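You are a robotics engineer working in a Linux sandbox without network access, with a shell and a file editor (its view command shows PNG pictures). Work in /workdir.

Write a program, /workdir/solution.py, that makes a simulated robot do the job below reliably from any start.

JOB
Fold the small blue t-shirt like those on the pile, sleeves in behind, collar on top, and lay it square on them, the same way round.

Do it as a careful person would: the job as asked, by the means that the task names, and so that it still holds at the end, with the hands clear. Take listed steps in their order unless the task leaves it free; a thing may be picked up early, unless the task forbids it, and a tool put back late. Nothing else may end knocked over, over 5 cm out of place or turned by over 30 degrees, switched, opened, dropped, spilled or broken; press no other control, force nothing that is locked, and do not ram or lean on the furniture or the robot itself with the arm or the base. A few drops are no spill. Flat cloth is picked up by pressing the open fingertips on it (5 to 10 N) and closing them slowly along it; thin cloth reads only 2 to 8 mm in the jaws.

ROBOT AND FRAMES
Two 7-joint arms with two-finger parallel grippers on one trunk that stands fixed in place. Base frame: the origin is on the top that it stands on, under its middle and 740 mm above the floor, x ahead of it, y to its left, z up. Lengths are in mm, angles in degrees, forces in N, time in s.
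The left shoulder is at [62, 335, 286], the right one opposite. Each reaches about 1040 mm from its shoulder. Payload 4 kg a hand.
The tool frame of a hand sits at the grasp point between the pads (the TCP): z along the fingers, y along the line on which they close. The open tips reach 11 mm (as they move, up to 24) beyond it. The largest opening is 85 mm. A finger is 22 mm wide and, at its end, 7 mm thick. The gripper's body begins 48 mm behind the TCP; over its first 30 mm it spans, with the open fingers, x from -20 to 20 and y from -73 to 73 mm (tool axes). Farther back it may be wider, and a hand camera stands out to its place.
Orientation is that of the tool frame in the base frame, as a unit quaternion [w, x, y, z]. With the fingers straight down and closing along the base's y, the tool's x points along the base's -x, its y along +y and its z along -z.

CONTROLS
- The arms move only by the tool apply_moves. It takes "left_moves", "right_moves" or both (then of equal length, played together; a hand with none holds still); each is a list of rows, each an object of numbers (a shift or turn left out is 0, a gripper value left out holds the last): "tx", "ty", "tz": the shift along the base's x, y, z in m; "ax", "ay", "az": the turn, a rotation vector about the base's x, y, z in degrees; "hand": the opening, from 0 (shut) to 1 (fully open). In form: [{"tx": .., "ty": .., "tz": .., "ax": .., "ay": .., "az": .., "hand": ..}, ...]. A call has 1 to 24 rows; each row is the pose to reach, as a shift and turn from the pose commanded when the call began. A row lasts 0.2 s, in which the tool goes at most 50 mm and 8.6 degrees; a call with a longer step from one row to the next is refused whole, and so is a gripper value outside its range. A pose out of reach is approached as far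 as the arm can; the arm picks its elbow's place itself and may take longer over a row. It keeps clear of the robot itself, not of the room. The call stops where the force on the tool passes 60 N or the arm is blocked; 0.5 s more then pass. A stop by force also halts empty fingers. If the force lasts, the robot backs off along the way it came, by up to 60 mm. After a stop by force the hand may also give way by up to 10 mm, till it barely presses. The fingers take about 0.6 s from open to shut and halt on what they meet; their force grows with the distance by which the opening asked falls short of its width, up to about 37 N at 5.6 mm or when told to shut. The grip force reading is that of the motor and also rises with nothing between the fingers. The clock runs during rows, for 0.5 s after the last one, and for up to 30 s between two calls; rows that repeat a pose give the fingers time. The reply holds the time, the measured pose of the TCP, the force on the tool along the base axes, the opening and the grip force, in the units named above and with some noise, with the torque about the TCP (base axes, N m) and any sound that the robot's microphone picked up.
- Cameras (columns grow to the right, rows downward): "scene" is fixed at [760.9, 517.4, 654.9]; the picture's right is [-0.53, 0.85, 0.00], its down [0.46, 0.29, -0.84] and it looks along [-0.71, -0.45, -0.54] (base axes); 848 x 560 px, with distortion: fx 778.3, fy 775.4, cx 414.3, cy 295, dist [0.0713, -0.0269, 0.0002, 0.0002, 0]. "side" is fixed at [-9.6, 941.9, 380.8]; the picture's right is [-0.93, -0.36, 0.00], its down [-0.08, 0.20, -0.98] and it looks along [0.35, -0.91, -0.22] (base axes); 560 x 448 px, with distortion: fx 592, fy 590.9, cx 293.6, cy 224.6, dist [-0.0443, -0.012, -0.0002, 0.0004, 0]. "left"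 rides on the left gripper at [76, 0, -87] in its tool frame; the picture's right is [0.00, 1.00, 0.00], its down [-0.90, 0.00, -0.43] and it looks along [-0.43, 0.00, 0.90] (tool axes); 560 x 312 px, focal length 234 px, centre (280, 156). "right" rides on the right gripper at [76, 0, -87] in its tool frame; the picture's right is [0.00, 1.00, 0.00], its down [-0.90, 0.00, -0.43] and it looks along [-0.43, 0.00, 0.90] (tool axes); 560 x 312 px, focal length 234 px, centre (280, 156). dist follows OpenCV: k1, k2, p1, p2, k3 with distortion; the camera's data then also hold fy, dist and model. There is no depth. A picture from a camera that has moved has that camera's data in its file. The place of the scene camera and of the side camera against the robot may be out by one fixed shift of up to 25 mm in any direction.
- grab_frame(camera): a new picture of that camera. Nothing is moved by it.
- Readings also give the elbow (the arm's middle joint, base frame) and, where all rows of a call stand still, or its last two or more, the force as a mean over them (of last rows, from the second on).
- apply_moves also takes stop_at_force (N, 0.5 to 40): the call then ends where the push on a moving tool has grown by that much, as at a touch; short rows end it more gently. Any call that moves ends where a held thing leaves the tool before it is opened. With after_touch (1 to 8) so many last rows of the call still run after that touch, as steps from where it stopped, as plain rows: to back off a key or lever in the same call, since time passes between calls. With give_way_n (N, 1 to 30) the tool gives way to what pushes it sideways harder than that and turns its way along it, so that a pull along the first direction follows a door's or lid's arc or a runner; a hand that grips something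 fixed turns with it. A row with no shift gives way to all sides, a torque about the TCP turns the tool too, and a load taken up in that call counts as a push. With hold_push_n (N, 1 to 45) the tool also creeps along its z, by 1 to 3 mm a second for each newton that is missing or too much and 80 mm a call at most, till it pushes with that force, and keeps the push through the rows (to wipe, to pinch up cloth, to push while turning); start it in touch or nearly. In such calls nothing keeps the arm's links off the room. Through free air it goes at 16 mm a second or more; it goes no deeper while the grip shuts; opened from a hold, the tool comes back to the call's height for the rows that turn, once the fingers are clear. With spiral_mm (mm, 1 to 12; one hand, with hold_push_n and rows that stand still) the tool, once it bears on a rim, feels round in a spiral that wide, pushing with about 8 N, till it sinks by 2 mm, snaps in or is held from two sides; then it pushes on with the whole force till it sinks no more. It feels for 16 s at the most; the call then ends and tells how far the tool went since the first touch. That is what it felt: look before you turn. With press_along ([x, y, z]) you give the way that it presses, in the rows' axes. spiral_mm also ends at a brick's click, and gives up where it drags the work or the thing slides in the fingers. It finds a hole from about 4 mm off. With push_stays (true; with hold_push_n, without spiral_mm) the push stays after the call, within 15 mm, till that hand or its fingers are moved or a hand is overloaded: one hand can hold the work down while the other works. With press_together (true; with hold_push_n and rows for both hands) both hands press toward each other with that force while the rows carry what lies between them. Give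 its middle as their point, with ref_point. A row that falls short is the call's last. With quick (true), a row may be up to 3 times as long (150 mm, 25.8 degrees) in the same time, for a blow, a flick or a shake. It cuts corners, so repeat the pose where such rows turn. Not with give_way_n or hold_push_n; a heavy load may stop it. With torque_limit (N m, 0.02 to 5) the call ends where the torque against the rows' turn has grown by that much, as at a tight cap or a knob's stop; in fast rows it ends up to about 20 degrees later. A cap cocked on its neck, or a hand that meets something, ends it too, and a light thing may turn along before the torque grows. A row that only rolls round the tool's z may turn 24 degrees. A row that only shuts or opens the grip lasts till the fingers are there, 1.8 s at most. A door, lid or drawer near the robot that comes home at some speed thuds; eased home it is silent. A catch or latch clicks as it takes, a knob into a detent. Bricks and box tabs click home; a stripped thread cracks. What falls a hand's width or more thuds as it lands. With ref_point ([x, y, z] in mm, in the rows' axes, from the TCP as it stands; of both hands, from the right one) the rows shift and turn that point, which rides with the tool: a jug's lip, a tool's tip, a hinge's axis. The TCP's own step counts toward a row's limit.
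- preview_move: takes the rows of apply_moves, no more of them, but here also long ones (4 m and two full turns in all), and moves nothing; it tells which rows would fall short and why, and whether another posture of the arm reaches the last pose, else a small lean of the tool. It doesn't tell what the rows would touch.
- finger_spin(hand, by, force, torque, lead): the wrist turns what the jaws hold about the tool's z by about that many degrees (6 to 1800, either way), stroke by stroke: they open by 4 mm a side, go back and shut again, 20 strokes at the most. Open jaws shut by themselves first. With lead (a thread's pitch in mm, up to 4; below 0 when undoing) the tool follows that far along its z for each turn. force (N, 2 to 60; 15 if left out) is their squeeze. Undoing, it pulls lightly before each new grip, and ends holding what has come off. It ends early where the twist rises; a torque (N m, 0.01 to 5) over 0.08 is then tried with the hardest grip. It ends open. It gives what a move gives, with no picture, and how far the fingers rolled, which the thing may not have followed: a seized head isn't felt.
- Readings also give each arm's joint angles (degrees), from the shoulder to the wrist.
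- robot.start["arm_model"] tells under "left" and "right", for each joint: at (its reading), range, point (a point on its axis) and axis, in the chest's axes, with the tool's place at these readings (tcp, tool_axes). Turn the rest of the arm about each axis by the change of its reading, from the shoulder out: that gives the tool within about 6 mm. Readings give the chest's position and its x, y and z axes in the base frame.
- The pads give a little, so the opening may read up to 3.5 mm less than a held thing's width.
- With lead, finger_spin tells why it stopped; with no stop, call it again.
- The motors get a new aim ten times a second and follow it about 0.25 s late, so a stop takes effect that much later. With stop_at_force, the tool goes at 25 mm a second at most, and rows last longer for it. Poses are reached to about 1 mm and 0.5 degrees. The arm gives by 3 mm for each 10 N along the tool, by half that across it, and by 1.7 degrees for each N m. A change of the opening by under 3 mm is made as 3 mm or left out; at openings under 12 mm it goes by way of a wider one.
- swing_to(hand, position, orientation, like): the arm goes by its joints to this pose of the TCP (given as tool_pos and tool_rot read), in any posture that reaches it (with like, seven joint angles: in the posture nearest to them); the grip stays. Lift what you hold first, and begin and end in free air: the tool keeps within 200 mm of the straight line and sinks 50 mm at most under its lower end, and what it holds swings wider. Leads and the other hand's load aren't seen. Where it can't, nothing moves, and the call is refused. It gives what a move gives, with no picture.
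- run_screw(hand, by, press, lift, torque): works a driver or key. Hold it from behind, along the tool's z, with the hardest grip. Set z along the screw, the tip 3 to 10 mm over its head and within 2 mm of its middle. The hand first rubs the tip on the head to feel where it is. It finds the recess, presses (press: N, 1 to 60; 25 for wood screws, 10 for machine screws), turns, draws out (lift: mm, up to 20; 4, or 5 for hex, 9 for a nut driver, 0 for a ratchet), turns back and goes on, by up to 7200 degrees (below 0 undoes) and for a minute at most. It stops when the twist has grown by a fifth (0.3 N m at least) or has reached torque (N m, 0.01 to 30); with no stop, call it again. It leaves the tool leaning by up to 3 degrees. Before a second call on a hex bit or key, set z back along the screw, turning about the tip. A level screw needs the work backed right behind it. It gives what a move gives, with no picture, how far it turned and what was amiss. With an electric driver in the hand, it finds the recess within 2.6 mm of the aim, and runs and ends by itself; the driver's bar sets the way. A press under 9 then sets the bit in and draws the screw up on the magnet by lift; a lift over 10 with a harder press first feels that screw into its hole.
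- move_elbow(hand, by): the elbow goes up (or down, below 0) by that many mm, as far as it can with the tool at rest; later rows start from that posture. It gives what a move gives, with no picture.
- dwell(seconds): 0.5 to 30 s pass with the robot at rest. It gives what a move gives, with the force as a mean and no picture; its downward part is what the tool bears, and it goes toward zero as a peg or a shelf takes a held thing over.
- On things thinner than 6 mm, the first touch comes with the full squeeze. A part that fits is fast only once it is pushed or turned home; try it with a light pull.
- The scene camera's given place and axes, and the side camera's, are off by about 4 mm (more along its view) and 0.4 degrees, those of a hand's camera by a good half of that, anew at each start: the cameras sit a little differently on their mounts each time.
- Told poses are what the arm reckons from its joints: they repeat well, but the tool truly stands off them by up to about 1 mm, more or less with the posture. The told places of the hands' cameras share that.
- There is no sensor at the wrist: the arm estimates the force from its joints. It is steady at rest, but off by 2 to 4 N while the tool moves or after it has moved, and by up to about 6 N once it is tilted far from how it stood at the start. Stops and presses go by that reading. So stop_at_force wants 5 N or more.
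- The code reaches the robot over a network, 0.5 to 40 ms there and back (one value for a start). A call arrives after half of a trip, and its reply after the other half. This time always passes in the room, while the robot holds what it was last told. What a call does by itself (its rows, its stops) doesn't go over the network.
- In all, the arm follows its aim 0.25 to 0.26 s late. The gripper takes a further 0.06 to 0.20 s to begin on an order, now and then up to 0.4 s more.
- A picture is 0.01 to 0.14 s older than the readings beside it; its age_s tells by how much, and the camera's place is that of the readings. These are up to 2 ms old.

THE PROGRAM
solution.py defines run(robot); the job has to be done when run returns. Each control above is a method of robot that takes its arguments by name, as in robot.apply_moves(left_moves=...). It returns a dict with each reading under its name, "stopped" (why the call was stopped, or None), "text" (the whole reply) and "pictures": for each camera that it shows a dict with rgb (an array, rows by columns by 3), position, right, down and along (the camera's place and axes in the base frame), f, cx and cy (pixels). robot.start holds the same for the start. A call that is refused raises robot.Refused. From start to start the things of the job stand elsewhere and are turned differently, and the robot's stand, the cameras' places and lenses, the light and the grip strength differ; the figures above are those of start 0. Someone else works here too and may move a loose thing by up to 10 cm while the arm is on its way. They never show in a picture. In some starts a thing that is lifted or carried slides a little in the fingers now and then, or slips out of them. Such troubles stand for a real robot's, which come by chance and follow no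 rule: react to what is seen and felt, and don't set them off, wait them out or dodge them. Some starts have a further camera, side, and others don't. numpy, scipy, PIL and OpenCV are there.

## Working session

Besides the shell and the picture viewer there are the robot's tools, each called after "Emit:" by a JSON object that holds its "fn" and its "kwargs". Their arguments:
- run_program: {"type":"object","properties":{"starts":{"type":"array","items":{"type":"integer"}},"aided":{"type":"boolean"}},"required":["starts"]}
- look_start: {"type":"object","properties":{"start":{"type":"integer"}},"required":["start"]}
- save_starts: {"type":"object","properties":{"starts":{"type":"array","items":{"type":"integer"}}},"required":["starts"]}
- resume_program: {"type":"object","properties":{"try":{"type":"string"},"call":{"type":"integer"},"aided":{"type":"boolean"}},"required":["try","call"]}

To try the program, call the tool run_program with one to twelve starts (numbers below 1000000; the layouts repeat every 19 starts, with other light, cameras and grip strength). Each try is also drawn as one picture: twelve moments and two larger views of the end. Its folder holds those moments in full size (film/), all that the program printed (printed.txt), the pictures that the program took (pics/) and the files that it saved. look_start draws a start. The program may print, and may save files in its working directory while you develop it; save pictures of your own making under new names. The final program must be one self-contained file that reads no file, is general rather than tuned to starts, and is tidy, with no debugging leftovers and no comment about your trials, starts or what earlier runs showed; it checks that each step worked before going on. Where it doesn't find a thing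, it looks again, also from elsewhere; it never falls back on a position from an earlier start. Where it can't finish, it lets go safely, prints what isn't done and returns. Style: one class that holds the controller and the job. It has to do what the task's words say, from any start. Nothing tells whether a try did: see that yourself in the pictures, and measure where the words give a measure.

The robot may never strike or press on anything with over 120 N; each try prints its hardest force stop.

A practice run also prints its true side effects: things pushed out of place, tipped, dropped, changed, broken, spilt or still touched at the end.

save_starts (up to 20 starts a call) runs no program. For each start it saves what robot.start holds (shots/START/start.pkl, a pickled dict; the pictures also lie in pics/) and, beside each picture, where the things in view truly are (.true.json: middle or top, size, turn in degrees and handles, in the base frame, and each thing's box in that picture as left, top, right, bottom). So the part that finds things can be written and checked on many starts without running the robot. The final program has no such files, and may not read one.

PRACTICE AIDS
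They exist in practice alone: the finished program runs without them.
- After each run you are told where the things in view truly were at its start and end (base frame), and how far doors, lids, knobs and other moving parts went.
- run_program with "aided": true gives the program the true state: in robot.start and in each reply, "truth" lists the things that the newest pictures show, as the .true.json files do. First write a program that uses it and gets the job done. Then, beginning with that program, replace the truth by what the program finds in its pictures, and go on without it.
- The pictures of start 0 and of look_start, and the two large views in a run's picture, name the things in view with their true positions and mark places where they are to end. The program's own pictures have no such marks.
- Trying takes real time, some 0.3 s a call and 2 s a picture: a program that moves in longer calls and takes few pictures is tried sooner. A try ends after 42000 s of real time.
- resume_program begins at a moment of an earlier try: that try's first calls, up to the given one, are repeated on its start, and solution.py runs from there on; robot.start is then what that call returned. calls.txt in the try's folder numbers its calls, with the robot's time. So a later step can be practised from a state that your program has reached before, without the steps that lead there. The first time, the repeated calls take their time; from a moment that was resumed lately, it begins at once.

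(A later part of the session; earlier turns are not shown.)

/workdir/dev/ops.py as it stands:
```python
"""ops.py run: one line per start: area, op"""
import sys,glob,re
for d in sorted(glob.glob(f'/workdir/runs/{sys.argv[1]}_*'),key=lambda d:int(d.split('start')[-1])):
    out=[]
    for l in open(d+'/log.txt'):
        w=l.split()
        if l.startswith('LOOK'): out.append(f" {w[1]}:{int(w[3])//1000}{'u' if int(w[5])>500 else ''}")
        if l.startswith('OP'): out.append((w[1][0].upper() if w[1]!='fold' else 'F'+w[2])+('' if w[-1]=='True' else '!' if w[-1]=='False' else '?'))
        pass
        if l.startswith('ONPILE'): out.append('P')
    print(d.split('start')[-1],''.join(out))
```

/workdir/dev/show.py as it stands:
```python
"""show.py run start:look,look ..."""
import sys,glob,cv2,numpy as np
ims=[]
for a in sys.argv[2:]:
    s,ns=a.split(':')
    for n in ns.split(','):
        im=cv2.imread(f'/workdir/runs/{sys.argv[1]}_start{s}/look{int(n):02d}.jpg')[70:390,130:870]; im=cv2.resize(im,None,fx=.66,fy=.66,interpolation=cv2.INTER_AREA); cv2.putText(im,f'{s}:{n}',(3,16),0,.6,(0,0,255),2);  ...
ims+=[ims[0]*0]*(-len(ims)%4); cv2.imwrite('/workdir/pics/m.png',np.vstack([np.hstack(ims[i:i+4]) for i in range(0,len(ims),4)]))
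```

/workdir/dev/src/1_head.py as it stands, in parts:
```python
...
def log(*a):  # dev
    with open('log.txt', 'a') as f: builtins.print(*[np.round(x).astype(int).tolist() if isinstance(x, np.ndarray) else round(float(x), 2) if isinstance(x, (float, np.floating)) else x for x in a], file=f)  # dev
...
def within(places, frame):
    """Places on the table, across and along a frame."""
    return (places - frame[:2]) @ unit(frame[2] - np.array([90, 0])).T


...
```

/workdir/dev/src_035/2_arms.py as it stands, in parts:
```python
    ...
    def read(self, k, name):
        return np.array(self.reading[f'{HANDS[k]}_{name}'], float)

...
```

Emit:
{"fn": "run_program", "kwargs": {"starts": [120,121,122,123,124,125,126,127,128,129,135,138], "aided": true}}

```text
start 120: the program ran to its end; ended at 665 s after 324 calls; force stops 0; side effects: none; picture: runs/036_start120/film.png
truly, at the start (base frame, mm): small blue t-shirt middle [238.0, 183.0, 26.0], its own corners (two of the hem, then the upper outer ends) [[219.0, 182.0, 1.0], [273.0, 143.0, 1.0], [308.0, 119.0, 5.0], [147.0, 223.0, 1.0]], the middle of its top edge [285.0, 78.0, 1.0], 24% lying open; folded old t-shirt middle [164.0, 520.0, 31.0], turned 91.0 degrees; folded old t-shirt middle [164.0, 528.0, 10.0], turned 89.0 degrees
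truly, at the end (base frame, mm): small blue t-shirt middle [302.0, 90.0, 14.0], its own corners (two of the hem, then the upper outer ends) [[176.0, -49.0, 2.0], [101.0, 101.0, 8.0], [337.0, 86.0, 6.0], [359.0, -14.0, 1.0]], the middle of its top edge [354.0, 53.0, 23.0], 41% lying open
The fold did not come out neatly: beginning again.
Not done: the shirt does not come to lie smooth.

start 121: the program ran to its end; ended at 793 s after 377 calls; force stops 0; side effects: none; picture: runs/036_start121/film.png
truly, at the start (base frame, mm): small blue t-shirt middle [202.0, 132.0, 26.0], its own corners (two of the hem, then the upper outer ends) [[185.0, 141.0, 1.0], [212.0, 79.0, 1.0], [230.0, 41.0, 5.0], [144.0, 212.0, 1.0]], the middle of its top edge [189.0, 18.0, 1.0], 24% lying open; folded old t-shirt middle [214.0, 520.0, 31.0], turned 91.0 degrees; folded old t-shirt middle [214.0, 528.0, 10.0], turned 89.0 degrees
truly, at the end (base frame, mm): small blue t-shirt middle [237.0, 519.0, 57.0], its own corners (two of the hem, then the upper outer ends) [[283.0, 489.0, 70.0], [274.0, 540.0, 66.0], [187.0, 478.0, 44.0], [175.0, 551.0, 50.0]], the middle of its top edge [108.0, 513.0, 44.0], 27% lying open

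start 122: the program ran to its end; ended at 775 s after 380 calls; force stops 0; side effects: none; picture: runs/036_start122/film.png
truly, at the start (base frame, mm): small blue t-shirt middle [259.0, 125.0, 26.0], its own corners (two of the hem, then the upper outer ends) [[241.0, 130.0, 1.0], [280.0, 76.0, 1.0], [306.0, 43.0, 5.0], [186.0, 192.0, 1.0]], the middle of its top edge [272.0, 11.0, 1.0], 24% lying open; folded old t-shirt middle [164.0, 520.0, 31.0], turned 91.0 degrees; folded old t-shirt middle [164.0, 528.0, 10.0], turned 89.0 degrees
truly, at the end (base frame, mm): small blue t-shirt middle [198.0, -92.0, 12.0], its own corners (two of the hem, then the upper outer ends) [[356.0, -127.0, 2.0], [370.0, -108.0, 4.0], [58.0, -161.0, 33.0], [173.0, 18.0, 1.0]], the middle of its top edge [23.0, -82.0, 13.0], 53% lying open
Not done: the shirt does not come to lie smooth.

start 123: the program ran to its end; ended at 452 s after 202 calls; force stops 0; side effects: none; picture: runs/036_start123/film.png
truly, at the start (base frame, mm): small blue t-shirt middle [234.0, 135.0, 26.0], its own corners (two of the hem, then the upper outer ends) [[217.0, 145.0, 1.0], [241.0, 82.0, 1.0], [256.0, 43.0, 5.0], [181.0, 219.0, 1.0]], the middle of its top edge [215.0, 22.0, 1.0], 24% lying open; folded old t-shirt middle [164.0, 520.0, 31.0], turned 91.0 degrees; folded old t-shirt middle [165.0, 528.0, 10.0], turned 89.0 degrees
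truly, at the end (base frame, mm): small blue t-shirt middle [197.0, 520.0, 57.0], its own corners (two of the hem, then the upper outer ends) [[221.0, 486.0, 68.0], [220.0, 585.0, 70.0], [123.0, 500.0, 53.0], [124.0, 567.0, 50.0]], the middle of its top edge [65.0, 506.0, 43.0], 26% lying open

start 124: the program ran to its end; ended at 545 s after 279 calls; force stops 0; side effects: none; picture: runs/036_start124/film.png
truly, at the start (base frame, mm): small blue t-shirt middle [206.0, 120.0, 26.0], its own corners (two of the hem, then the upper outer ends) [[190.0, 130.0, 1.0], [211.0, 67.0, 1.0], [225.0, 27.0, 5.0], [157.0, 206.0, 1.0]], the middle of its top edge [183.0, 8.0, 1.0], 23% lying open; folded old t-shirt middle [164.0, 520.0, 31.0], turned 91.0 degrees; folded old t-shirt middle [165.0, 528.0, 10.0], turned 89.0 degrees
truly, at the end (base frame, mm): small blue t-shirt middle [192.0, 532.0, 58.0], its own corners (two of the hem, then the upper outer ends) [[206.0, 494.0, 67.0], [254.0, 587.0, 59.0], [130.0, 594.0, 54.0], [151.0, 565.0, 51.0]], the middle of its top edge [61.0, 523.0, 43.0], 27% lying open

start 125: the program ran to its end; ended at 638 s after 317 calls; force stops 0; side effects: none; picture: runs/036_start125/film.png
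truly, at the start (base frame, mm): small blue t-shirt middle [184.0, 102.0, 26.0], its own corners (two of the hem, then the upper outer ends) [[165.0, 103.0, 1.0], [215.0, 59.0, 1.0], [247.0, 31.0, 5.0], [99.0, 152.0, 1.0]], the middle of its top edge [219.0, -7.0, 1.0], 24% lying open; folded old t-shirt middle [164.0, 520.0, 31.0], turned 91.0 degrees; folded old t-shirt middle [164.0, 528.0, 10.0], turned 89.0 degrees
truly, at the end (base frame, mm): small blue t-shirt middle [261.0, 46.0, 14.0], its own corners (two of the hem, then the upper outer ends) [[122.0, 107.0, 2.0], [87.0, 86.0, 2.0], [311.0, -103.0, 6.0], [303.0, 45.0, 1.0]], the middle of its top edge [379.0, -29.0, 1.0], 50% lying open
The fold did not come out neatly: beginning again.
Not done: the shirt does not come to lie smooth.

start 126: the program ran to its end; ended at 367 s after 180 calls; force stops 0; side effects: none; picture: runs/036_start126/film.png
truly, at the start (base frame, mm): small blue t-shirt middle [249.0, 219.0, 26.0], its own corners (two of the hem, then the upper outer ends) [[231.0, 225.0, 1.0], [267.0, 169.0, 1.0], [291.0, 134.0, 5.0], [180.0, 289.0, 1.0]], the middle of its top edge [254.0, 104.0, 1.0], 24% lying open; folded old t-shirt middle [164.0, 520.0, 31.0], turned 91.0 degrees; folded old t-shirt middle [164.0, 528.0, 10.0], turned 89.0 degrees
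truly, at the end (base frame, mm): small blue t-shirt middle [202.0, 514.0, 58.0], its own corners (two of the hem, then the upper outer ends) [[251.0, 468.0, 68.0], [238.0, 553.0, 71.0], [134.0, 572.0, 54.0], [136.0, 538.0, 47.0]], the middle of its top edge [63.0, 496.0, 43.0], 27% lying open

start 127: the program ran to its end; ended at 620 s after 305 calls; force stops 0; side effects: none; picture: runs/036_start127/film.png
truly, at the start (base frame, mm): small blue t-shirt middle [167.0, 165.0, 26.0], its own corners (two of the hem, then the upper outer ends) [[148.0, 168.0, 1.0], [193.0, 119.0, 1.0], [222.0, 88.0, 5.0], [87.0, 224.0, 1.0]], the middle of its top edge [190.0, 53.0, 1.0], 24% lying open; folded old t-shirt middle [164.0, 520.0, 31.0], turned 91.0 degrees; folded old t-shirt middle [164.0, 528.0, 10.0], turned 89.0 degrees
truly, at the end (base frame, mm): small blue t-shirt middle [302.0, 67.0, 8.0], its own corners (two of the hem, then the upper outer ends) [[124.0, -58.0, 2.0], [85.0, 113.0, 14.0], [343.0, 92.0, 39.0], [403.0, -64.0, -50.0]], the middle of its top edge [327.0, 33.0, 14.0], 50% lying open
The fold did not come out neatly: beginning again.
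Not done: the shirt does not come to lie smooth.

start 128: the program ran to its end; ended at 527 s after 241 calls; force stops 0; side effects: none; picture: runs/036_start128/film.png
truly, at the start (base frame, mm): small blue t-shirt middle [144.0, -153.0, 26.0], its own corners (two of the hem, then the upper outer ends) [[159.0, -165.0, 1.0], [142.0, -100.0, 1.0], [130.0, -59.0, 5.0], [188.0, -242.0, 1.0]], the middle of its top edge [174.0, -42.0, 1.0], 24% lying open; folded old t-shirt middle [136.0, -520.0, 31.0], turned -89.0 degrees; folded old t-shirt middle [135.0, -528.0, 10.0], turned -91.0 degrees
truly, at the end (base frame, mm): small blue t-shirt middle [248.0, -93.0, 15.0], its own corners (two of the hem, then the upper outer ends) [[197.0, -204.0, 2.0], [259.0, -343.0, 5.0], [296.0, -107.0, 1.0], [225.0, 34.0, 1.0]], the middle of its top edge [247.0, 87.0, 2.0], 43% lying open
The fold did not come out neatly: beginning again.
Not done: the shirt does not come to lie smooth.

start 129: the program ran to its end; ended at 344 s after 173 calls; force stops 0; side effects: none; picture: runs/036_start129/film.png
truly, at the start (base frame, mm): small blue t-shirt middle [139.0, 140.0, 26.0], its own corners (two of the hem, then the upper outer ends) [[121.0, 146.0, 1.0], [157.0, 89.0, 1.0], [180.0, 54.0, 5.0], [71.0, 211.0, 1.0]], the middle of its top edge [143.0, 25.0, 1.0], 24% lying open; folded old t-shirt middle [164.0, 520.0, 31.0], turned 91.0 degrees; folded old t-shirt middle [165.0, 528.0, 10.0], turned 89.0 degrees
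truly, at the end (base frame, mm): small blue t-shirt middle [197.0, 522.0, 58.0], its own corners (two of the hem, then the upper outer ends) [[202.0, 483.0, 61.0], [223.0, 567.0, 72.0], [129.0, 555.0, 55.0], [119.0, 555.0, 58.0]], the middle of its top edge [66.0, 523.0, 43.0], 25% lying open

start 135: the program ran to its end; ended at 627 s after 272 calls; force stops 0; side effects: none; picture: runs/036_start135/film.png
truly, at the start (base frame, mm): small blue t-shirt middle [-19.0, -183.0, 26.0], its own corners (two of the hem, then the upper outer ends) [[0.0, -183.0, 1.0], [-53.0, -142.0, 1.0], [-87.0, -117.0, 5.0], [70.0, -226.0, 1.0]], the middle of its top edge [-63.0, -77.0, 1.0], 24% lying open; folded old t-shirt middle [36.0, -520.0, 31.0], turned -89.0 degrees; folded old t-shirt middle [35.0, -528.0, 10.0], turned -91.0 degrees
truly, at the end (base frame, mm): small blue t-shirt middle [27.0, -525.0, 58.0], its own corners (two of the hem, then the upper outer ends) [[-19.0, -490.0, 65.0], [-25.0, -546.0, 65.0], [103.0, -521.0, 43.0], [61.0, -497.0, 43.0]], the middle of its top edge [172.0, -514.0, 45.0], 29% lying open

start 138: the program ran to its end; ended at 545 s after 253 calls; force stops 0; side effects: none; picture: runs/036_start138/film.png
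truly, at the start (base frame, mm): small blue t-shirt middle [124.0, -164.0, 26.0], its own corners (two of the hem, then the upper outer ends) [[139.0, -176.0, 1.0], [122.0, -111.0, 1.0], [110.0, -70.0, 5.0], [168.0, -253.0, 1.0]], the middle of its top edge [154.0, -54.0, 1.0], 24% lying open; folded old t-shirt middle [136.0, -520.0, 31.0], turned -89.0 degrees; folded old t-shirt middle [135.0, -528.0, 10.0], turned -91.0 degrees
truly, at the end (base frame, mm): small blue t-shirt middle [111.0, -522.0, 59.0], its own corners (two of the hem, then the upper outer ends) [[69.0, -492.0, 63.0], [75.0, -566.0, 67.0], [149.0, -579.0, 64.0], [185.0, -546.0, 54.0]], the middle of its top edge [244.0, -518.0, 43.0], 25% lying open
```

```bash
cd /workdir/dev; python3 ops.py 036 | cut -c1-230; for d in /workdir/runs/036_*; do echo "${d##*start} $(grep -h -E 'RESULT wide' $d/log.txt | cut -d' ' -f3) $(grep -h '  peep' $d/log.txt | awk '{printf "%s:%d/%d ", $2,$3,$4}') $(grep -h '^ONPILE' $d/log.txt | tail -1 | cut -c8-190)"; done; python3 t23.py 036 >/dev/null
```

```text
120  1:36T 2:49T 3:67E 4:107E 5:96E 6:92E 7:111uT 8:66T 9:86E 10:86uE 11:103S 12:120uE 13:127uF0 14:97uF1 15:69uF2 16:51uE 17:50uF3 18:39uP 19:40uP 20:50u 21:40uT 22:32E 23:60
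121  1:35T 2:61E 3:98uS 4:109uE 5:92uE 6:96uS 7:102uT 8:67T 9:77E 10:102E 11:71T 12:64E 13:114H 14:108uE 15:110uS 16:121uH 17:136uF0 18:102uF1 19:67uF2 20:47uE 21:47uF3 22:36uP 23:37uP
122  1:35T 2:63uT 3:66E 4:89H 5:83E 6:75T 7:75E 8:80T 9:61E 10:60T 11:48E 12:55uT 13:76E 14:83H 15:97uE 16:90H 17:101H 18:92S 19:100H 20:90T 21:69E 22:79H 23:81
123  1:34T 2:65E 3:98uE 4:110uS 5:125uH 6:110uE 7:130uH 8:137uF0 9:103uF1 10:69uF2 11:48uE 12:48uF3 13:36uP 14:37uP
124  1:36T 2:59E 3:101uE 4:123uE 5:118uE 6:117uE 7:119uE 8:116uT 9:57E 10:116uH 11:129uS 12:138uF0 13:101uF1 14:67uF2 15:47uE 16:47uF3 17:37uP 18:38uP
125  1:35T 2:66E 3:115H 4:91E 5:114H 6:96uT 7:80uE 8:107S 9:111uS 10:124uH 11:136uF0 12:101uF1 13:64uF2 14:48uE 15:48uF3 16:41uP 17:44uP 18:59u 19:44uT 20:45E 21:76u
126  1:35T 2:52E 3:106H 4:116S 5:114uH 6:139uF0 7:105uF1 8:71uF2 9:50uE 10:49uF3 11:38uP 12:38uP
127  1:36T 2:51T 3:67E 4:63T 5:48E 6:123uE 7:105uE 8:111uH 9:127uS 10:135uF0 11:95uF1 12:65uF2 13:48uE 14:48uF3 15:37uP 16:38uP 17:49u 18:38uT 19:40E 20:73
128  1:35T 2:53E 3:84H 4:125uS 5:136uF0 6:100uF1 7:61uF2 8:43uE 9:43uF3 10:38uP 11:40uP 12:50u 13:40uT 14:37T 15:64u
129  1:36T 2:52E 3:113uH 4:125uS 5:132uF0 6:99uF1 7:66uF2 8:45uE 9:45uF3 10:35uP 11:36uP
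135  1:35T 2:58uT 3:60E 4:66T 5:55E 6:113S 7:94H 8:122S 9:113uH 10:138uF0 11:103uF1 12:67uF2 13:51uE 14:51uF3 15:41uP 16:42uP
138  1:36T 2:50uT 3:50E 4:67T 5:51E 6:71E 7:120uH 8:125uS 9:131uH 10:131uF0 11:99uF1 12:69uF2 13:48uE 14:47uF3 15:36uP 16:37uP
120 60 1:92/15 -1:85/4 1:96/8 -1:80/4  [8, -3] 1.65 size [21, -10] beyond [18, -9, 3, -1] misfit [-12, 11] bulge 10.83 motif [-4, -42] thick 28 [67, 67]
121 60 1:77/9 -1:76/12 1:77/6 -1:77/6  [-1, 5] 0.19 size [1, -2] beyond [-1, 4, 2, -6] misfit [-21, 2] bulge 11.84 motif [2, -36] thick 38 [73, 69]
122 60  
123 60 1:80/6 -1:79/14 1:80/6 -1:77/9  [-3, -1] -0.48 size [0, -5] beyond [-4, -5, 4, 0] misfit [-16, 2] bulge 7.85 motif [-1, -37] thick 39 [68, 69]
124 60 1:79/6 -1:76/10 1:79/5 -1:76/10  [9, 2] 0.51 size [-6, -3] beyond [6, -1, -12, -1] misfit [-15, 1] bulge 6.97 motif [-1, -38] thick 41 [78, 76]
125 60 1:80/4 -1:68/28 1:80/4 -1:68/29  [0, 11] -4.22 size [15, 23] beyond [9, 26, 6, -3] misfit [-12, 23] bulge 7.27 motif [-8, -39] thick 38 [72, 73]
126 60 1:80/5 -1:81/21 1:80/5 -1:79/13  [-9, -5] -0.06 size [-6, -1] beyond [-13, -7, 6, 6] misfit [-12, 5] bulge 4.21 motif [-2, -42] thick 40 [73, 73]
127 46 1:75/10 -1:76/11 1:74/10 -1:76/7  [0, 9] -0.84 size [3, 5] beyond [-2, 13, 4, -7] misfit [-20, 7] bulge 18.32 motif [10, -32] thick 36 [69, 67]
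128 60 1:80/4 -1:61/19 1:64/8 -1:77/5  [5, 5] -1.14 size [-7, 12] beyond [3, 10, -10, 2] misfit [-26, 11] bulge 7.48 motif [-4, -42] thick 47 [70, 70]
129 60 1:78/15 -1:72/10 1:76/6 -1:73/8  [-2, -3] -3.27 size [-17, 4] beyond [-11, 0, -6, 5] misfit [-19, 3] bulge 3.9 motif [-4, -34] thick 42 [76, 76]
135 60 1:80/5 -1:79/11 1:80/4 -1:79/9  [2, 8] -3.18 size [3, 9] beyond [5, 13, -2, -4] misfit [-12, 12] bulge 7.48 motif [-4, -51] thick 46 [68, 5]
138 60 1:80/4 -1:80/16 1:79/4 -1:80/10  [-4, -6] 1.66 size [-14, 4] beyond [-11, -6, -3, 9] misfit [-13, 5] bulge 2.47 motif [9, -45] thick 39 [76, 76]
```

View /workdir/pics/m.png

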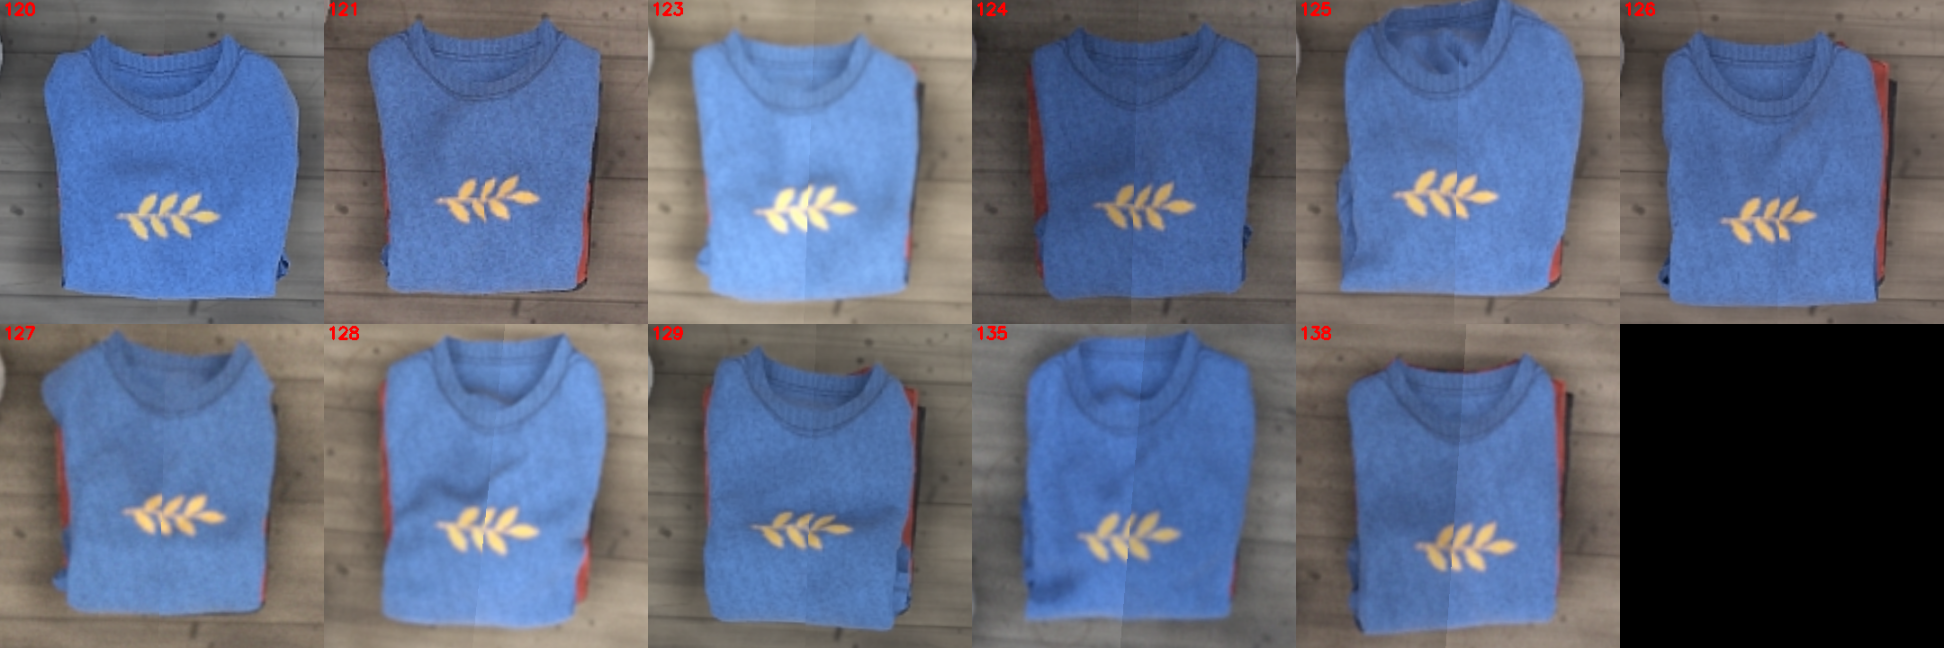

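```bash
cd /workdir/dev; python3 show.py 036 120:14,15,16,17 125:12,13,14,15 126:7,8,9,10 127:11,12,13,14 128:6,7,8,9 135:11,12,13,14; python3 f2.py 036 | head -4; cd ../runs; for s in 128 135 138; do grep -h -E "^PILE|^BACK" 036_start$s/log.txt | cut -c1-60 | tr '\n' ';'; echo; done; grep -h -E "^     !" 036_*/log.txt | sed -E 's/[0-9]+/N/g' | cut -c1-120 | sort | uniq -c | sort -rn | head; grep -c "LET GO" 036_*/log.txt | tr '\n' ' '
```

```text
side -1 11 mean {'F': 9.8, 'w1': 5.8, 'wend': 5.9, 'upinch': 65.1, 'edge': 84.0, 'u0': 12.4, 'v0': 4.2, 'u1': 28.7, 'v1': 242.1, 'ang': -0.4}
  corr with u1 {'F': 0.69, 'w1': 0.41, 'wend': 0.4, 'upinch': 0.42, 'edge': 0.2, 'u0': 0.83, 'v0': -0.61, 'u1': 1.0, 'v1': 0.51, 'ang': -0.42} flap -0.84
side 1 11 mean {'F': 9.1, 'w1': 5.9, 'wend': 5.9, 'upinch': 64.1, 'edge': 75.4, 'u0': 12.9, 'v0': 11.7, 'u1': 42.5, 'v1': 231.8, 'ang': -0.4}
  corr with u1 {'F': 0.27, 'w1': 0.22, 'wend': 0.22, 'upinch': 0.17, 'edge': 0.42, 'u0': 0.76, 'v0': -0.25, 'u1': 1.0, 'v1': 0.09, 'ang': 0.01} flap -0.35
PILE [134, -520] 1.28 29 192.0 231.34;PILE [134, -520] 1.36 30 191.99 230.93;PILE [192, -513] 5.43 27 193.65 232.63;BACK [156, -510] [134, -520];
PILE [30, -518] 2.25 30 190.43 230.8;PILE [29, -517] 1.78 30 193.0 231.62;PILE [189, -505] 4.97 31 191.38 231.84;BACK [47, -518] [29, -517];
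PILE [135, -520] 1.68 37 191.12 229.76;PILE [135, -520] 1.21 36 191.14 229.85;PILE [195, -516] 3.53 38 189.78 230.05;BACK [137, -517] [135, -520];
      3      ! right hand out of reach, approached as far as the arm can: row N (row N: joint N at its end (N is at the shoulder
      2      ! left hand out of reach, approached as far as the arm can: row N (row N: the arm would meet the other arm; short b
036_start120/log.txt:0 036_start121/log.txt:0 036_start122/log.txt:0 036_start123/log.txt:0 036_start124/log.txt:0 036_start125/log.txt:0 036_start126/log.txt:0 036_start127/log.txt:0 036_start128/log.txt:0 036_start129/log.txt:0 036_start135/log.txt:0 036_start138/log.txt:0 
```

View /workdir/pics/m.png

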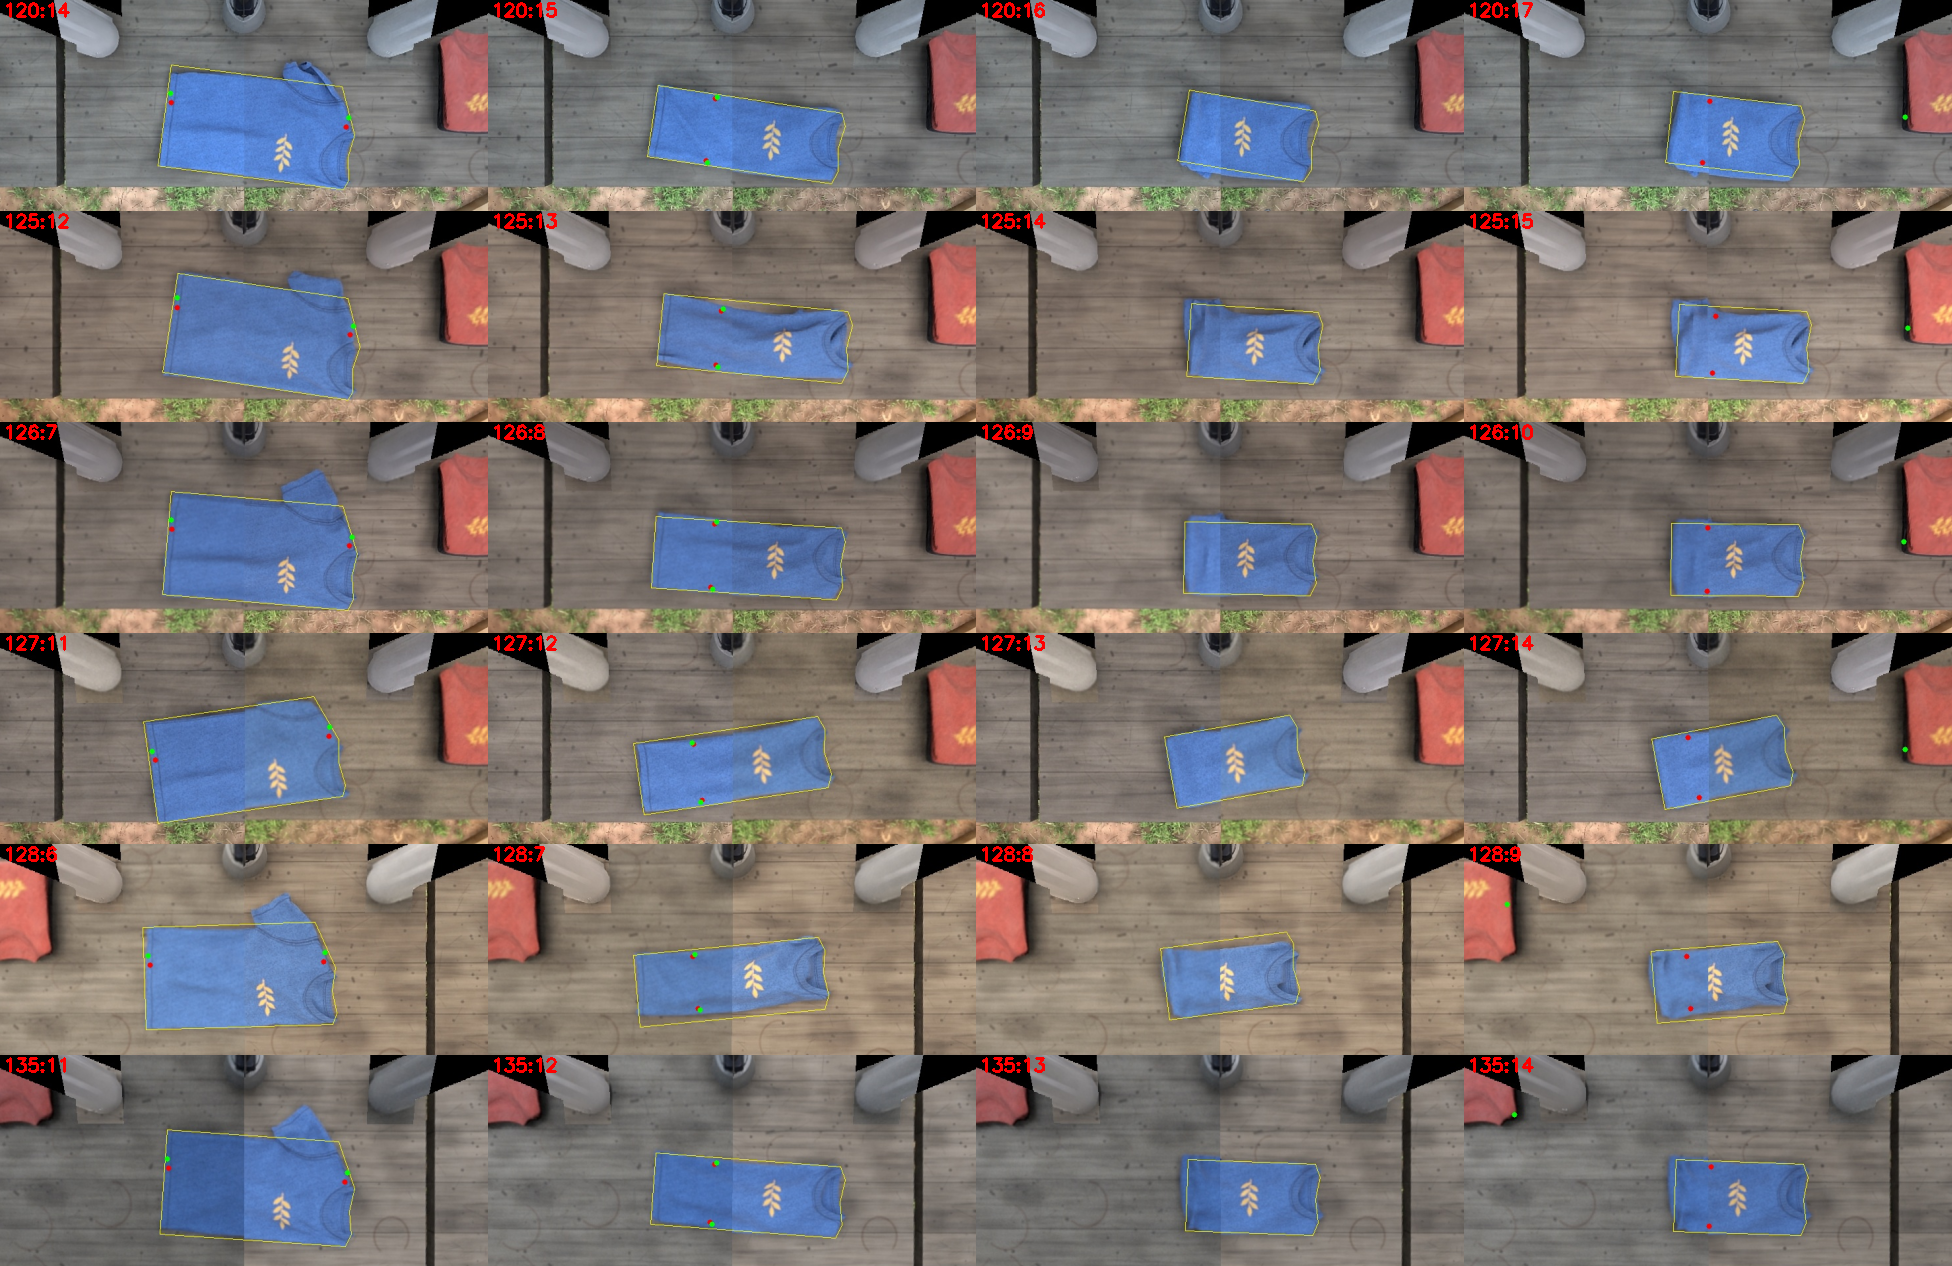

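```bash
cd /workdir/dev; cat t14.py | head -30; cat > t25.py <<'E'
"""side tucks: widths about the motif, from the look pictures"""
import sys,glob,re,cv2,numpy as np
sys.path.insert(0,'/workdir'); from solution import within
for d in sorted(sum([glob.glob(f'/workdir/runs/{r}_*') for r in sys.argv[1:]],[])):
    T=open(d+'/log.txt').read(); parts=T.split('\nLOOK ')[1:]; row=None
    for i,p in enumerate(parts):
        op=re.search(r'\nOP fold (\d) True',p); prev=i and re.search(r'\nOP fold (\d) True',parts[i-1])
        m=re.search(r'  lying (\[.*?\]) wrong (\S+) (\S+) motif (\[.*?\])',p)
        if not m or not (op or prev): continue
        st=int(op[1]) if op else int(prev[1])+1
        if st>3: continue
        fr=np.array(eval(m[1]),float); mo=eval(m[4])[0]
        im=cv2.imread(f'{d}/look{int(p.split()[0]):02d}.jpg').astype(int); b=cv2.morphologyEx(((im[...,0]-im[...,2])/(im[...,0]+im[...,2]+30)>.16).astype(np.uint8),cv2.MORPH_CLOSE,np.ones((5,5)))
        n,lab,stt,_=cv2.connectedComponentsWithStats(b); P=within(np.argwhere(lab==1+np.argmax(stt[1:,4]))*1.5+[-130,-750],fr)
        def w(v):
            q=P[abs(P[:,1]-v)<5,0]-mo
            return '%4d%4d'%(q.min(),q.max()) if len(q) else '   -   -'
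        if st==0:
            if row: print(row)
            row=d[-12:].replace('_start',' ').strip('/')+' x%3d a%3d m%3d'%(fr[0]+220*np.cos(np.radians(fr[2])),fr[2],mo)
        ws=re.findall(r'[lr] \[.*, 0\] err .* w (\S+) q',p)[2:4]
        row+=' |'+''.join(w(v) for v in ((30,220) if st==0 else (30,220,370) if st<3 else (220,370)))+(' w'+','.join(ws) if st<2 else '')
    if row: print(row)
E
python3 t25.py 036 035
```

```text
import sys,glob,json,cv2,numpy as np; sys.path.insert(0,'/workdir')
import solution as S; from scipy import ndimage
S.log=lambda *a:None
f=S.ShirtFolder.__new__(S.ShirtFolder); f.grid=np.stack(np.indices(S.MAP_SHAPE),-1)*S.MAP_STEP+S.MAP_ORIGIN; f.pair=S.VIEW.copy(); f.width,f.length=190,230
class R:
    def grab_frame(s,camera): return {'pictures':{camera:s.p}}
f.robot=R(); f.casts=np.ones((2,3),np.float32)
def pic(j):
    p={k:np.array(v) if isinstance(v,list) else v for k,v in json.load(open(j)).items()}; p['rgb']=cv2.imread(j[:-4]+'png')[...,::-1]; f.robot.p=p; return f.picture(0)
def level(ps,places,hs):
    sc=[]
    for h in hs:
        a,b=(f.sample(p,'shade',places,h) for p in ps); a,b=(x-ndimage.gaussian_filter(x,5) for x in (a,b)); sc.append(np.corrcoef(a.ravel(),b.ravel())[0,1])
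    return int(hs[np.argmax(sc)]),round(float(max(sc)),2)
if __name__=='__main__':
  for d in sorted(glob.glob('/workdir/runs/030_*')):
    P=[l for l in open(d+'/log.txt') if l.startswith('PILE')][0]; c=np.array(eval(P[5:P.index(']')+1])); out=[]
    J=[j for j in sorted(glob.glob(d+'/pics/*t.json')) if abs(json.load(open(j))['position'][2]-458)<8 and abs(abs(json.load(open(j))['position'][1]-c[1])-60)<12 and abs(json.load(open(j))['position'][0]-c[0]-48)<25]
    for a,b in list(zip(J[::2],J[1::2]))[:-1]:
        ps=[pic(a),pic(b)]; G=np.stack(np.indices((90,70)),-1)*2.-[90,70]; T=np.stack(np.indices((100,30)),-1)*2.-[130,30]
        out.append((level(ps,c+G,np.arange(10,70)),level(ps,c+T+[0,np.sign(c[1])*145],np.arange(-25,25))))
    print(d[-2:],out)
035 100 x237 a 92 m  4 |-165 150-160 147 w4.3,3.1 |-166  63-165  61-181  63 w3.1,2.7 | -82  74 -82  71 -83  71 | -80 101 -78  77
035 100 x223 a 93 m 10 |-162 150-164 143 w3.1,2.7 |-169  61-168  61-200  61 w3.1,3.1 | -95  71 -85  72 -86  71 |-101  80 -85  72
035 109 x243 a 98 m 14 |-176 141-168 146 w2.9,2.9 |-1137-915-1136-924-1156-923 w
035 109 x244 a 85 m 12 |-175 140-165 142 w2.9,2.4 |-171  49-168  48-192  49 w
035 109 x248 a 84 m  2 |-156 143-154 152 w3.1,1.9 |-175  65-161  65-166  62 w3.6,1.9 | -84  78 -72  79 -76  66 | -81  75 -72  73
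035 109 x249 a 97 m 12 |-166 127-165 141 w2.4,2.4 |-174  68-165  58-208  59 w4.0,2.9 |-100  79 -86  70 -88  70 |-106  89 -88  68
035 116 x248 a 84 m  5 |-155 146-158 148 w3.3,3.3 |-162  64-160  63-194  64 w3.5,3.3 | -87  73 -82  71 -85  71 | -84  90 -88  72
035 119 x240 a 86 m -2 |-152 155-161 155 w3.1,2.5 |-157  67-160  66-193  64 w3.9,2.8 | -89  73 -80  73 -83  67 | -99 133 -74  74
035 119 x246 a 84 m -3 |-148 147-157 158 w4.5,3.6 |-159  67-163  66-198  66 w3.9,2.8 | -84  76 -76  78 -82  77 | -97 107 -79  74
035 88 x250 a 83 m  2 |-155 151-155 152 w3.8,3.1 |-159  66-163  64-203  63 w2.8,3.5 | -78  79 -77  76 -78  77 | -74 116 -73  81
035 88 x248 a 84 m  0 |-153 143-154 152 w3.1,3.5 |-152  68-153  63-152  67 w2.8,3.5 | -88  77 -78  78 -77  78 |-114 124 -76  80
035 88 x240 a 84 m  3 |-155 144-157 149 w3.8,3.5 |-158  62-160  57-198  58 w3.1,4.5 | -82  74 -82  73 -83  71 | -95  83 -82  73
035 89 x242 a 98 m 11 |-165 135-164 156 w2.9,2.2 |-168  53-167  53-172  51 w3.2,2.2 | -99  62 -88  67-103  62 | -91  67 -91  67
035 90 x257 a 96 m  8 |-162 147-161 146 w3.2,2.4 |-170  55-158  57-191  60 w3.6,4.4 |-106  62 -92  62-101  62 |-135  66 -92  66
035 90 x236 a 95 m  7 |-161 147-160 147 w2.7,3.2 |-179  52-168  51-189  52 w3.2,2.0 | -94  71 -86  70 -94  70 | -91  83 -87  73
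035 91 x244 a 85 m  6 |-159 143-168 153 w3.2,2.0 |-157  61-159  61-186  59 w2.8,2.8 | -97  65 -88  70 -95  67 | -97  85 -81  75
035 92 x258 a 98 m  7 |-160 147-158 147 w2.4,2.7 |-168  53-164  52-200  52 w2.7,4.1 |-104  63 -91  66 -98  65 |-103  71 -99  63
035 93 x230 a 99 m  1 |-155 154-152 162 w2.9,2.1 |-169  63-159  65-196  65 w3.1,2.9 | -88  79 -73  81 -77  79 | -95  82 -75  82
035 94 x213 a 91 m  5 |-165 146-159 154 w3.2,2.4 |-161  64-158  67-178  71 w3.6,2.4 | -83  63 -80  74 -82  74 | -98  86 -80  81
035 97 x249 a102 m 11 |-165 142-164 155 w2.8,2.3 |-155  63-148  54-170  62 w
035 97 x244 a 86 m 15 |-169 144-166 140 w3.2,2.1 |-171  55-170  54-204  55 w2.8,2.8 | -96  69 -86  71 -92  71 |-104  73 -86  77
035 97 x254 a 98 m  7 |-174 148-165 147 w2.8,2.8 |-177  58-171  56-190  56 w2.8,2.3 | -95  73 -82  73 -84  69 |-115  73 -82  71
035 97 x228 a 95 m 12 |-166 141-166 147 w3.7,4.8 |-172  51-169  48-173  49 w2.8,3.2 |-104  62 -94  61 -96  58 |-115  61 -95  59
036 120 x249 a 83 m  3 |-148 146-157 156 w4.9,5.3 |-152  64-161  64-170  65 w4.2,3.0 | -88  76 -79  85 -88  77 | -81  93 -94  85 | -86  87 -92  87
036 121 x232 a 87 m  4 |-156 150-164 149 w3.2,4.0 |-162  62-160  62-193  64 w3.6,2.8 | -86  68 -81  71 -81  70 | -95  79 -83  68 | -84  73 -82  69
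036 123 x242 a 84 m  4 |-159 155-166 148 w3.2,2.6 |-163  63-163  59-201  59 w3.5,4.8 | -85  78 -74  79 -73  81 | -88  88 -74  80 | -85  86 -78  78
036 124 x235 a 94 m  3 |-158 149-166 161 w3.6,2.8 |-157  64-160  64-175  67 w3.6,4.0 | -92  78 -79  76 -81  73 | -90  74 -82  73 | -87  75 -80  75
036 125 x246 a 83 m -2 |-151 156-150 159 w2.9,2.0 |-163  73-153  69-192  69 w2.0,2.4 | -85  65 -69  71 -88  63 | -77  75 -79  74 | -76  76 -75  74
036 126 x240 a 86 m  7 |-160 140-160 155 w3.5,1.9 |-163  66-162  65-198  65 w3.2,2.4 | -90  78 -79  78 -79  75 | -99  87 -75  80 | -92  85 -79  78
036 127 x245 a 97 m  5 |-159 149-159 149 w3.4,3.0 |-168  58-163  53-165  56 w3.0,3.4 | -85  69 -78  65 -86  67 | -91  76 -81  72 | -83  77 -79  73
036 128 x244 a 92 m  5 |-159 148-158 148 w3.1,2.3 |-165  61-155  63-185  62 w2.9,2.1 | -76  59 -75  67 -78  52 | -75  65 -69  65 | -76  65 -80  52
036 129 x218 a101 m -2 |-153 154-139 155 w3.6,4.0 |-156  62-159  60-166  60 w3.2,3.6 | -83  75 -73  74 -82  69 | -80  86 -72  77 | -79  76 -75  74
036 135 x241 a 85 m 10 |-164 143-166 152 w3.0,2.2 |-163  59-162  66-181  67 w3.3,2.2 | -87  73 -73  84 -78  78 | -76  86 -81  80 | -77  86 -77  79
036 138 x260 a 82 m  4 |-158 139-154 145 w4.0,3.7 |-161  62-154  64-190  64 w3.1,2.8 | -84  72 -83  73 -83  71 | -99  73 -83  72 | -89  75 -80  74
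```

```bash
cd /workdir/dev; python3 show.py 036 122:1,2,3,4,5,6,7,8,9,10,11,12,13,14,15,16,17,18,19,20,21,22,23
```

```text
(no output)
```

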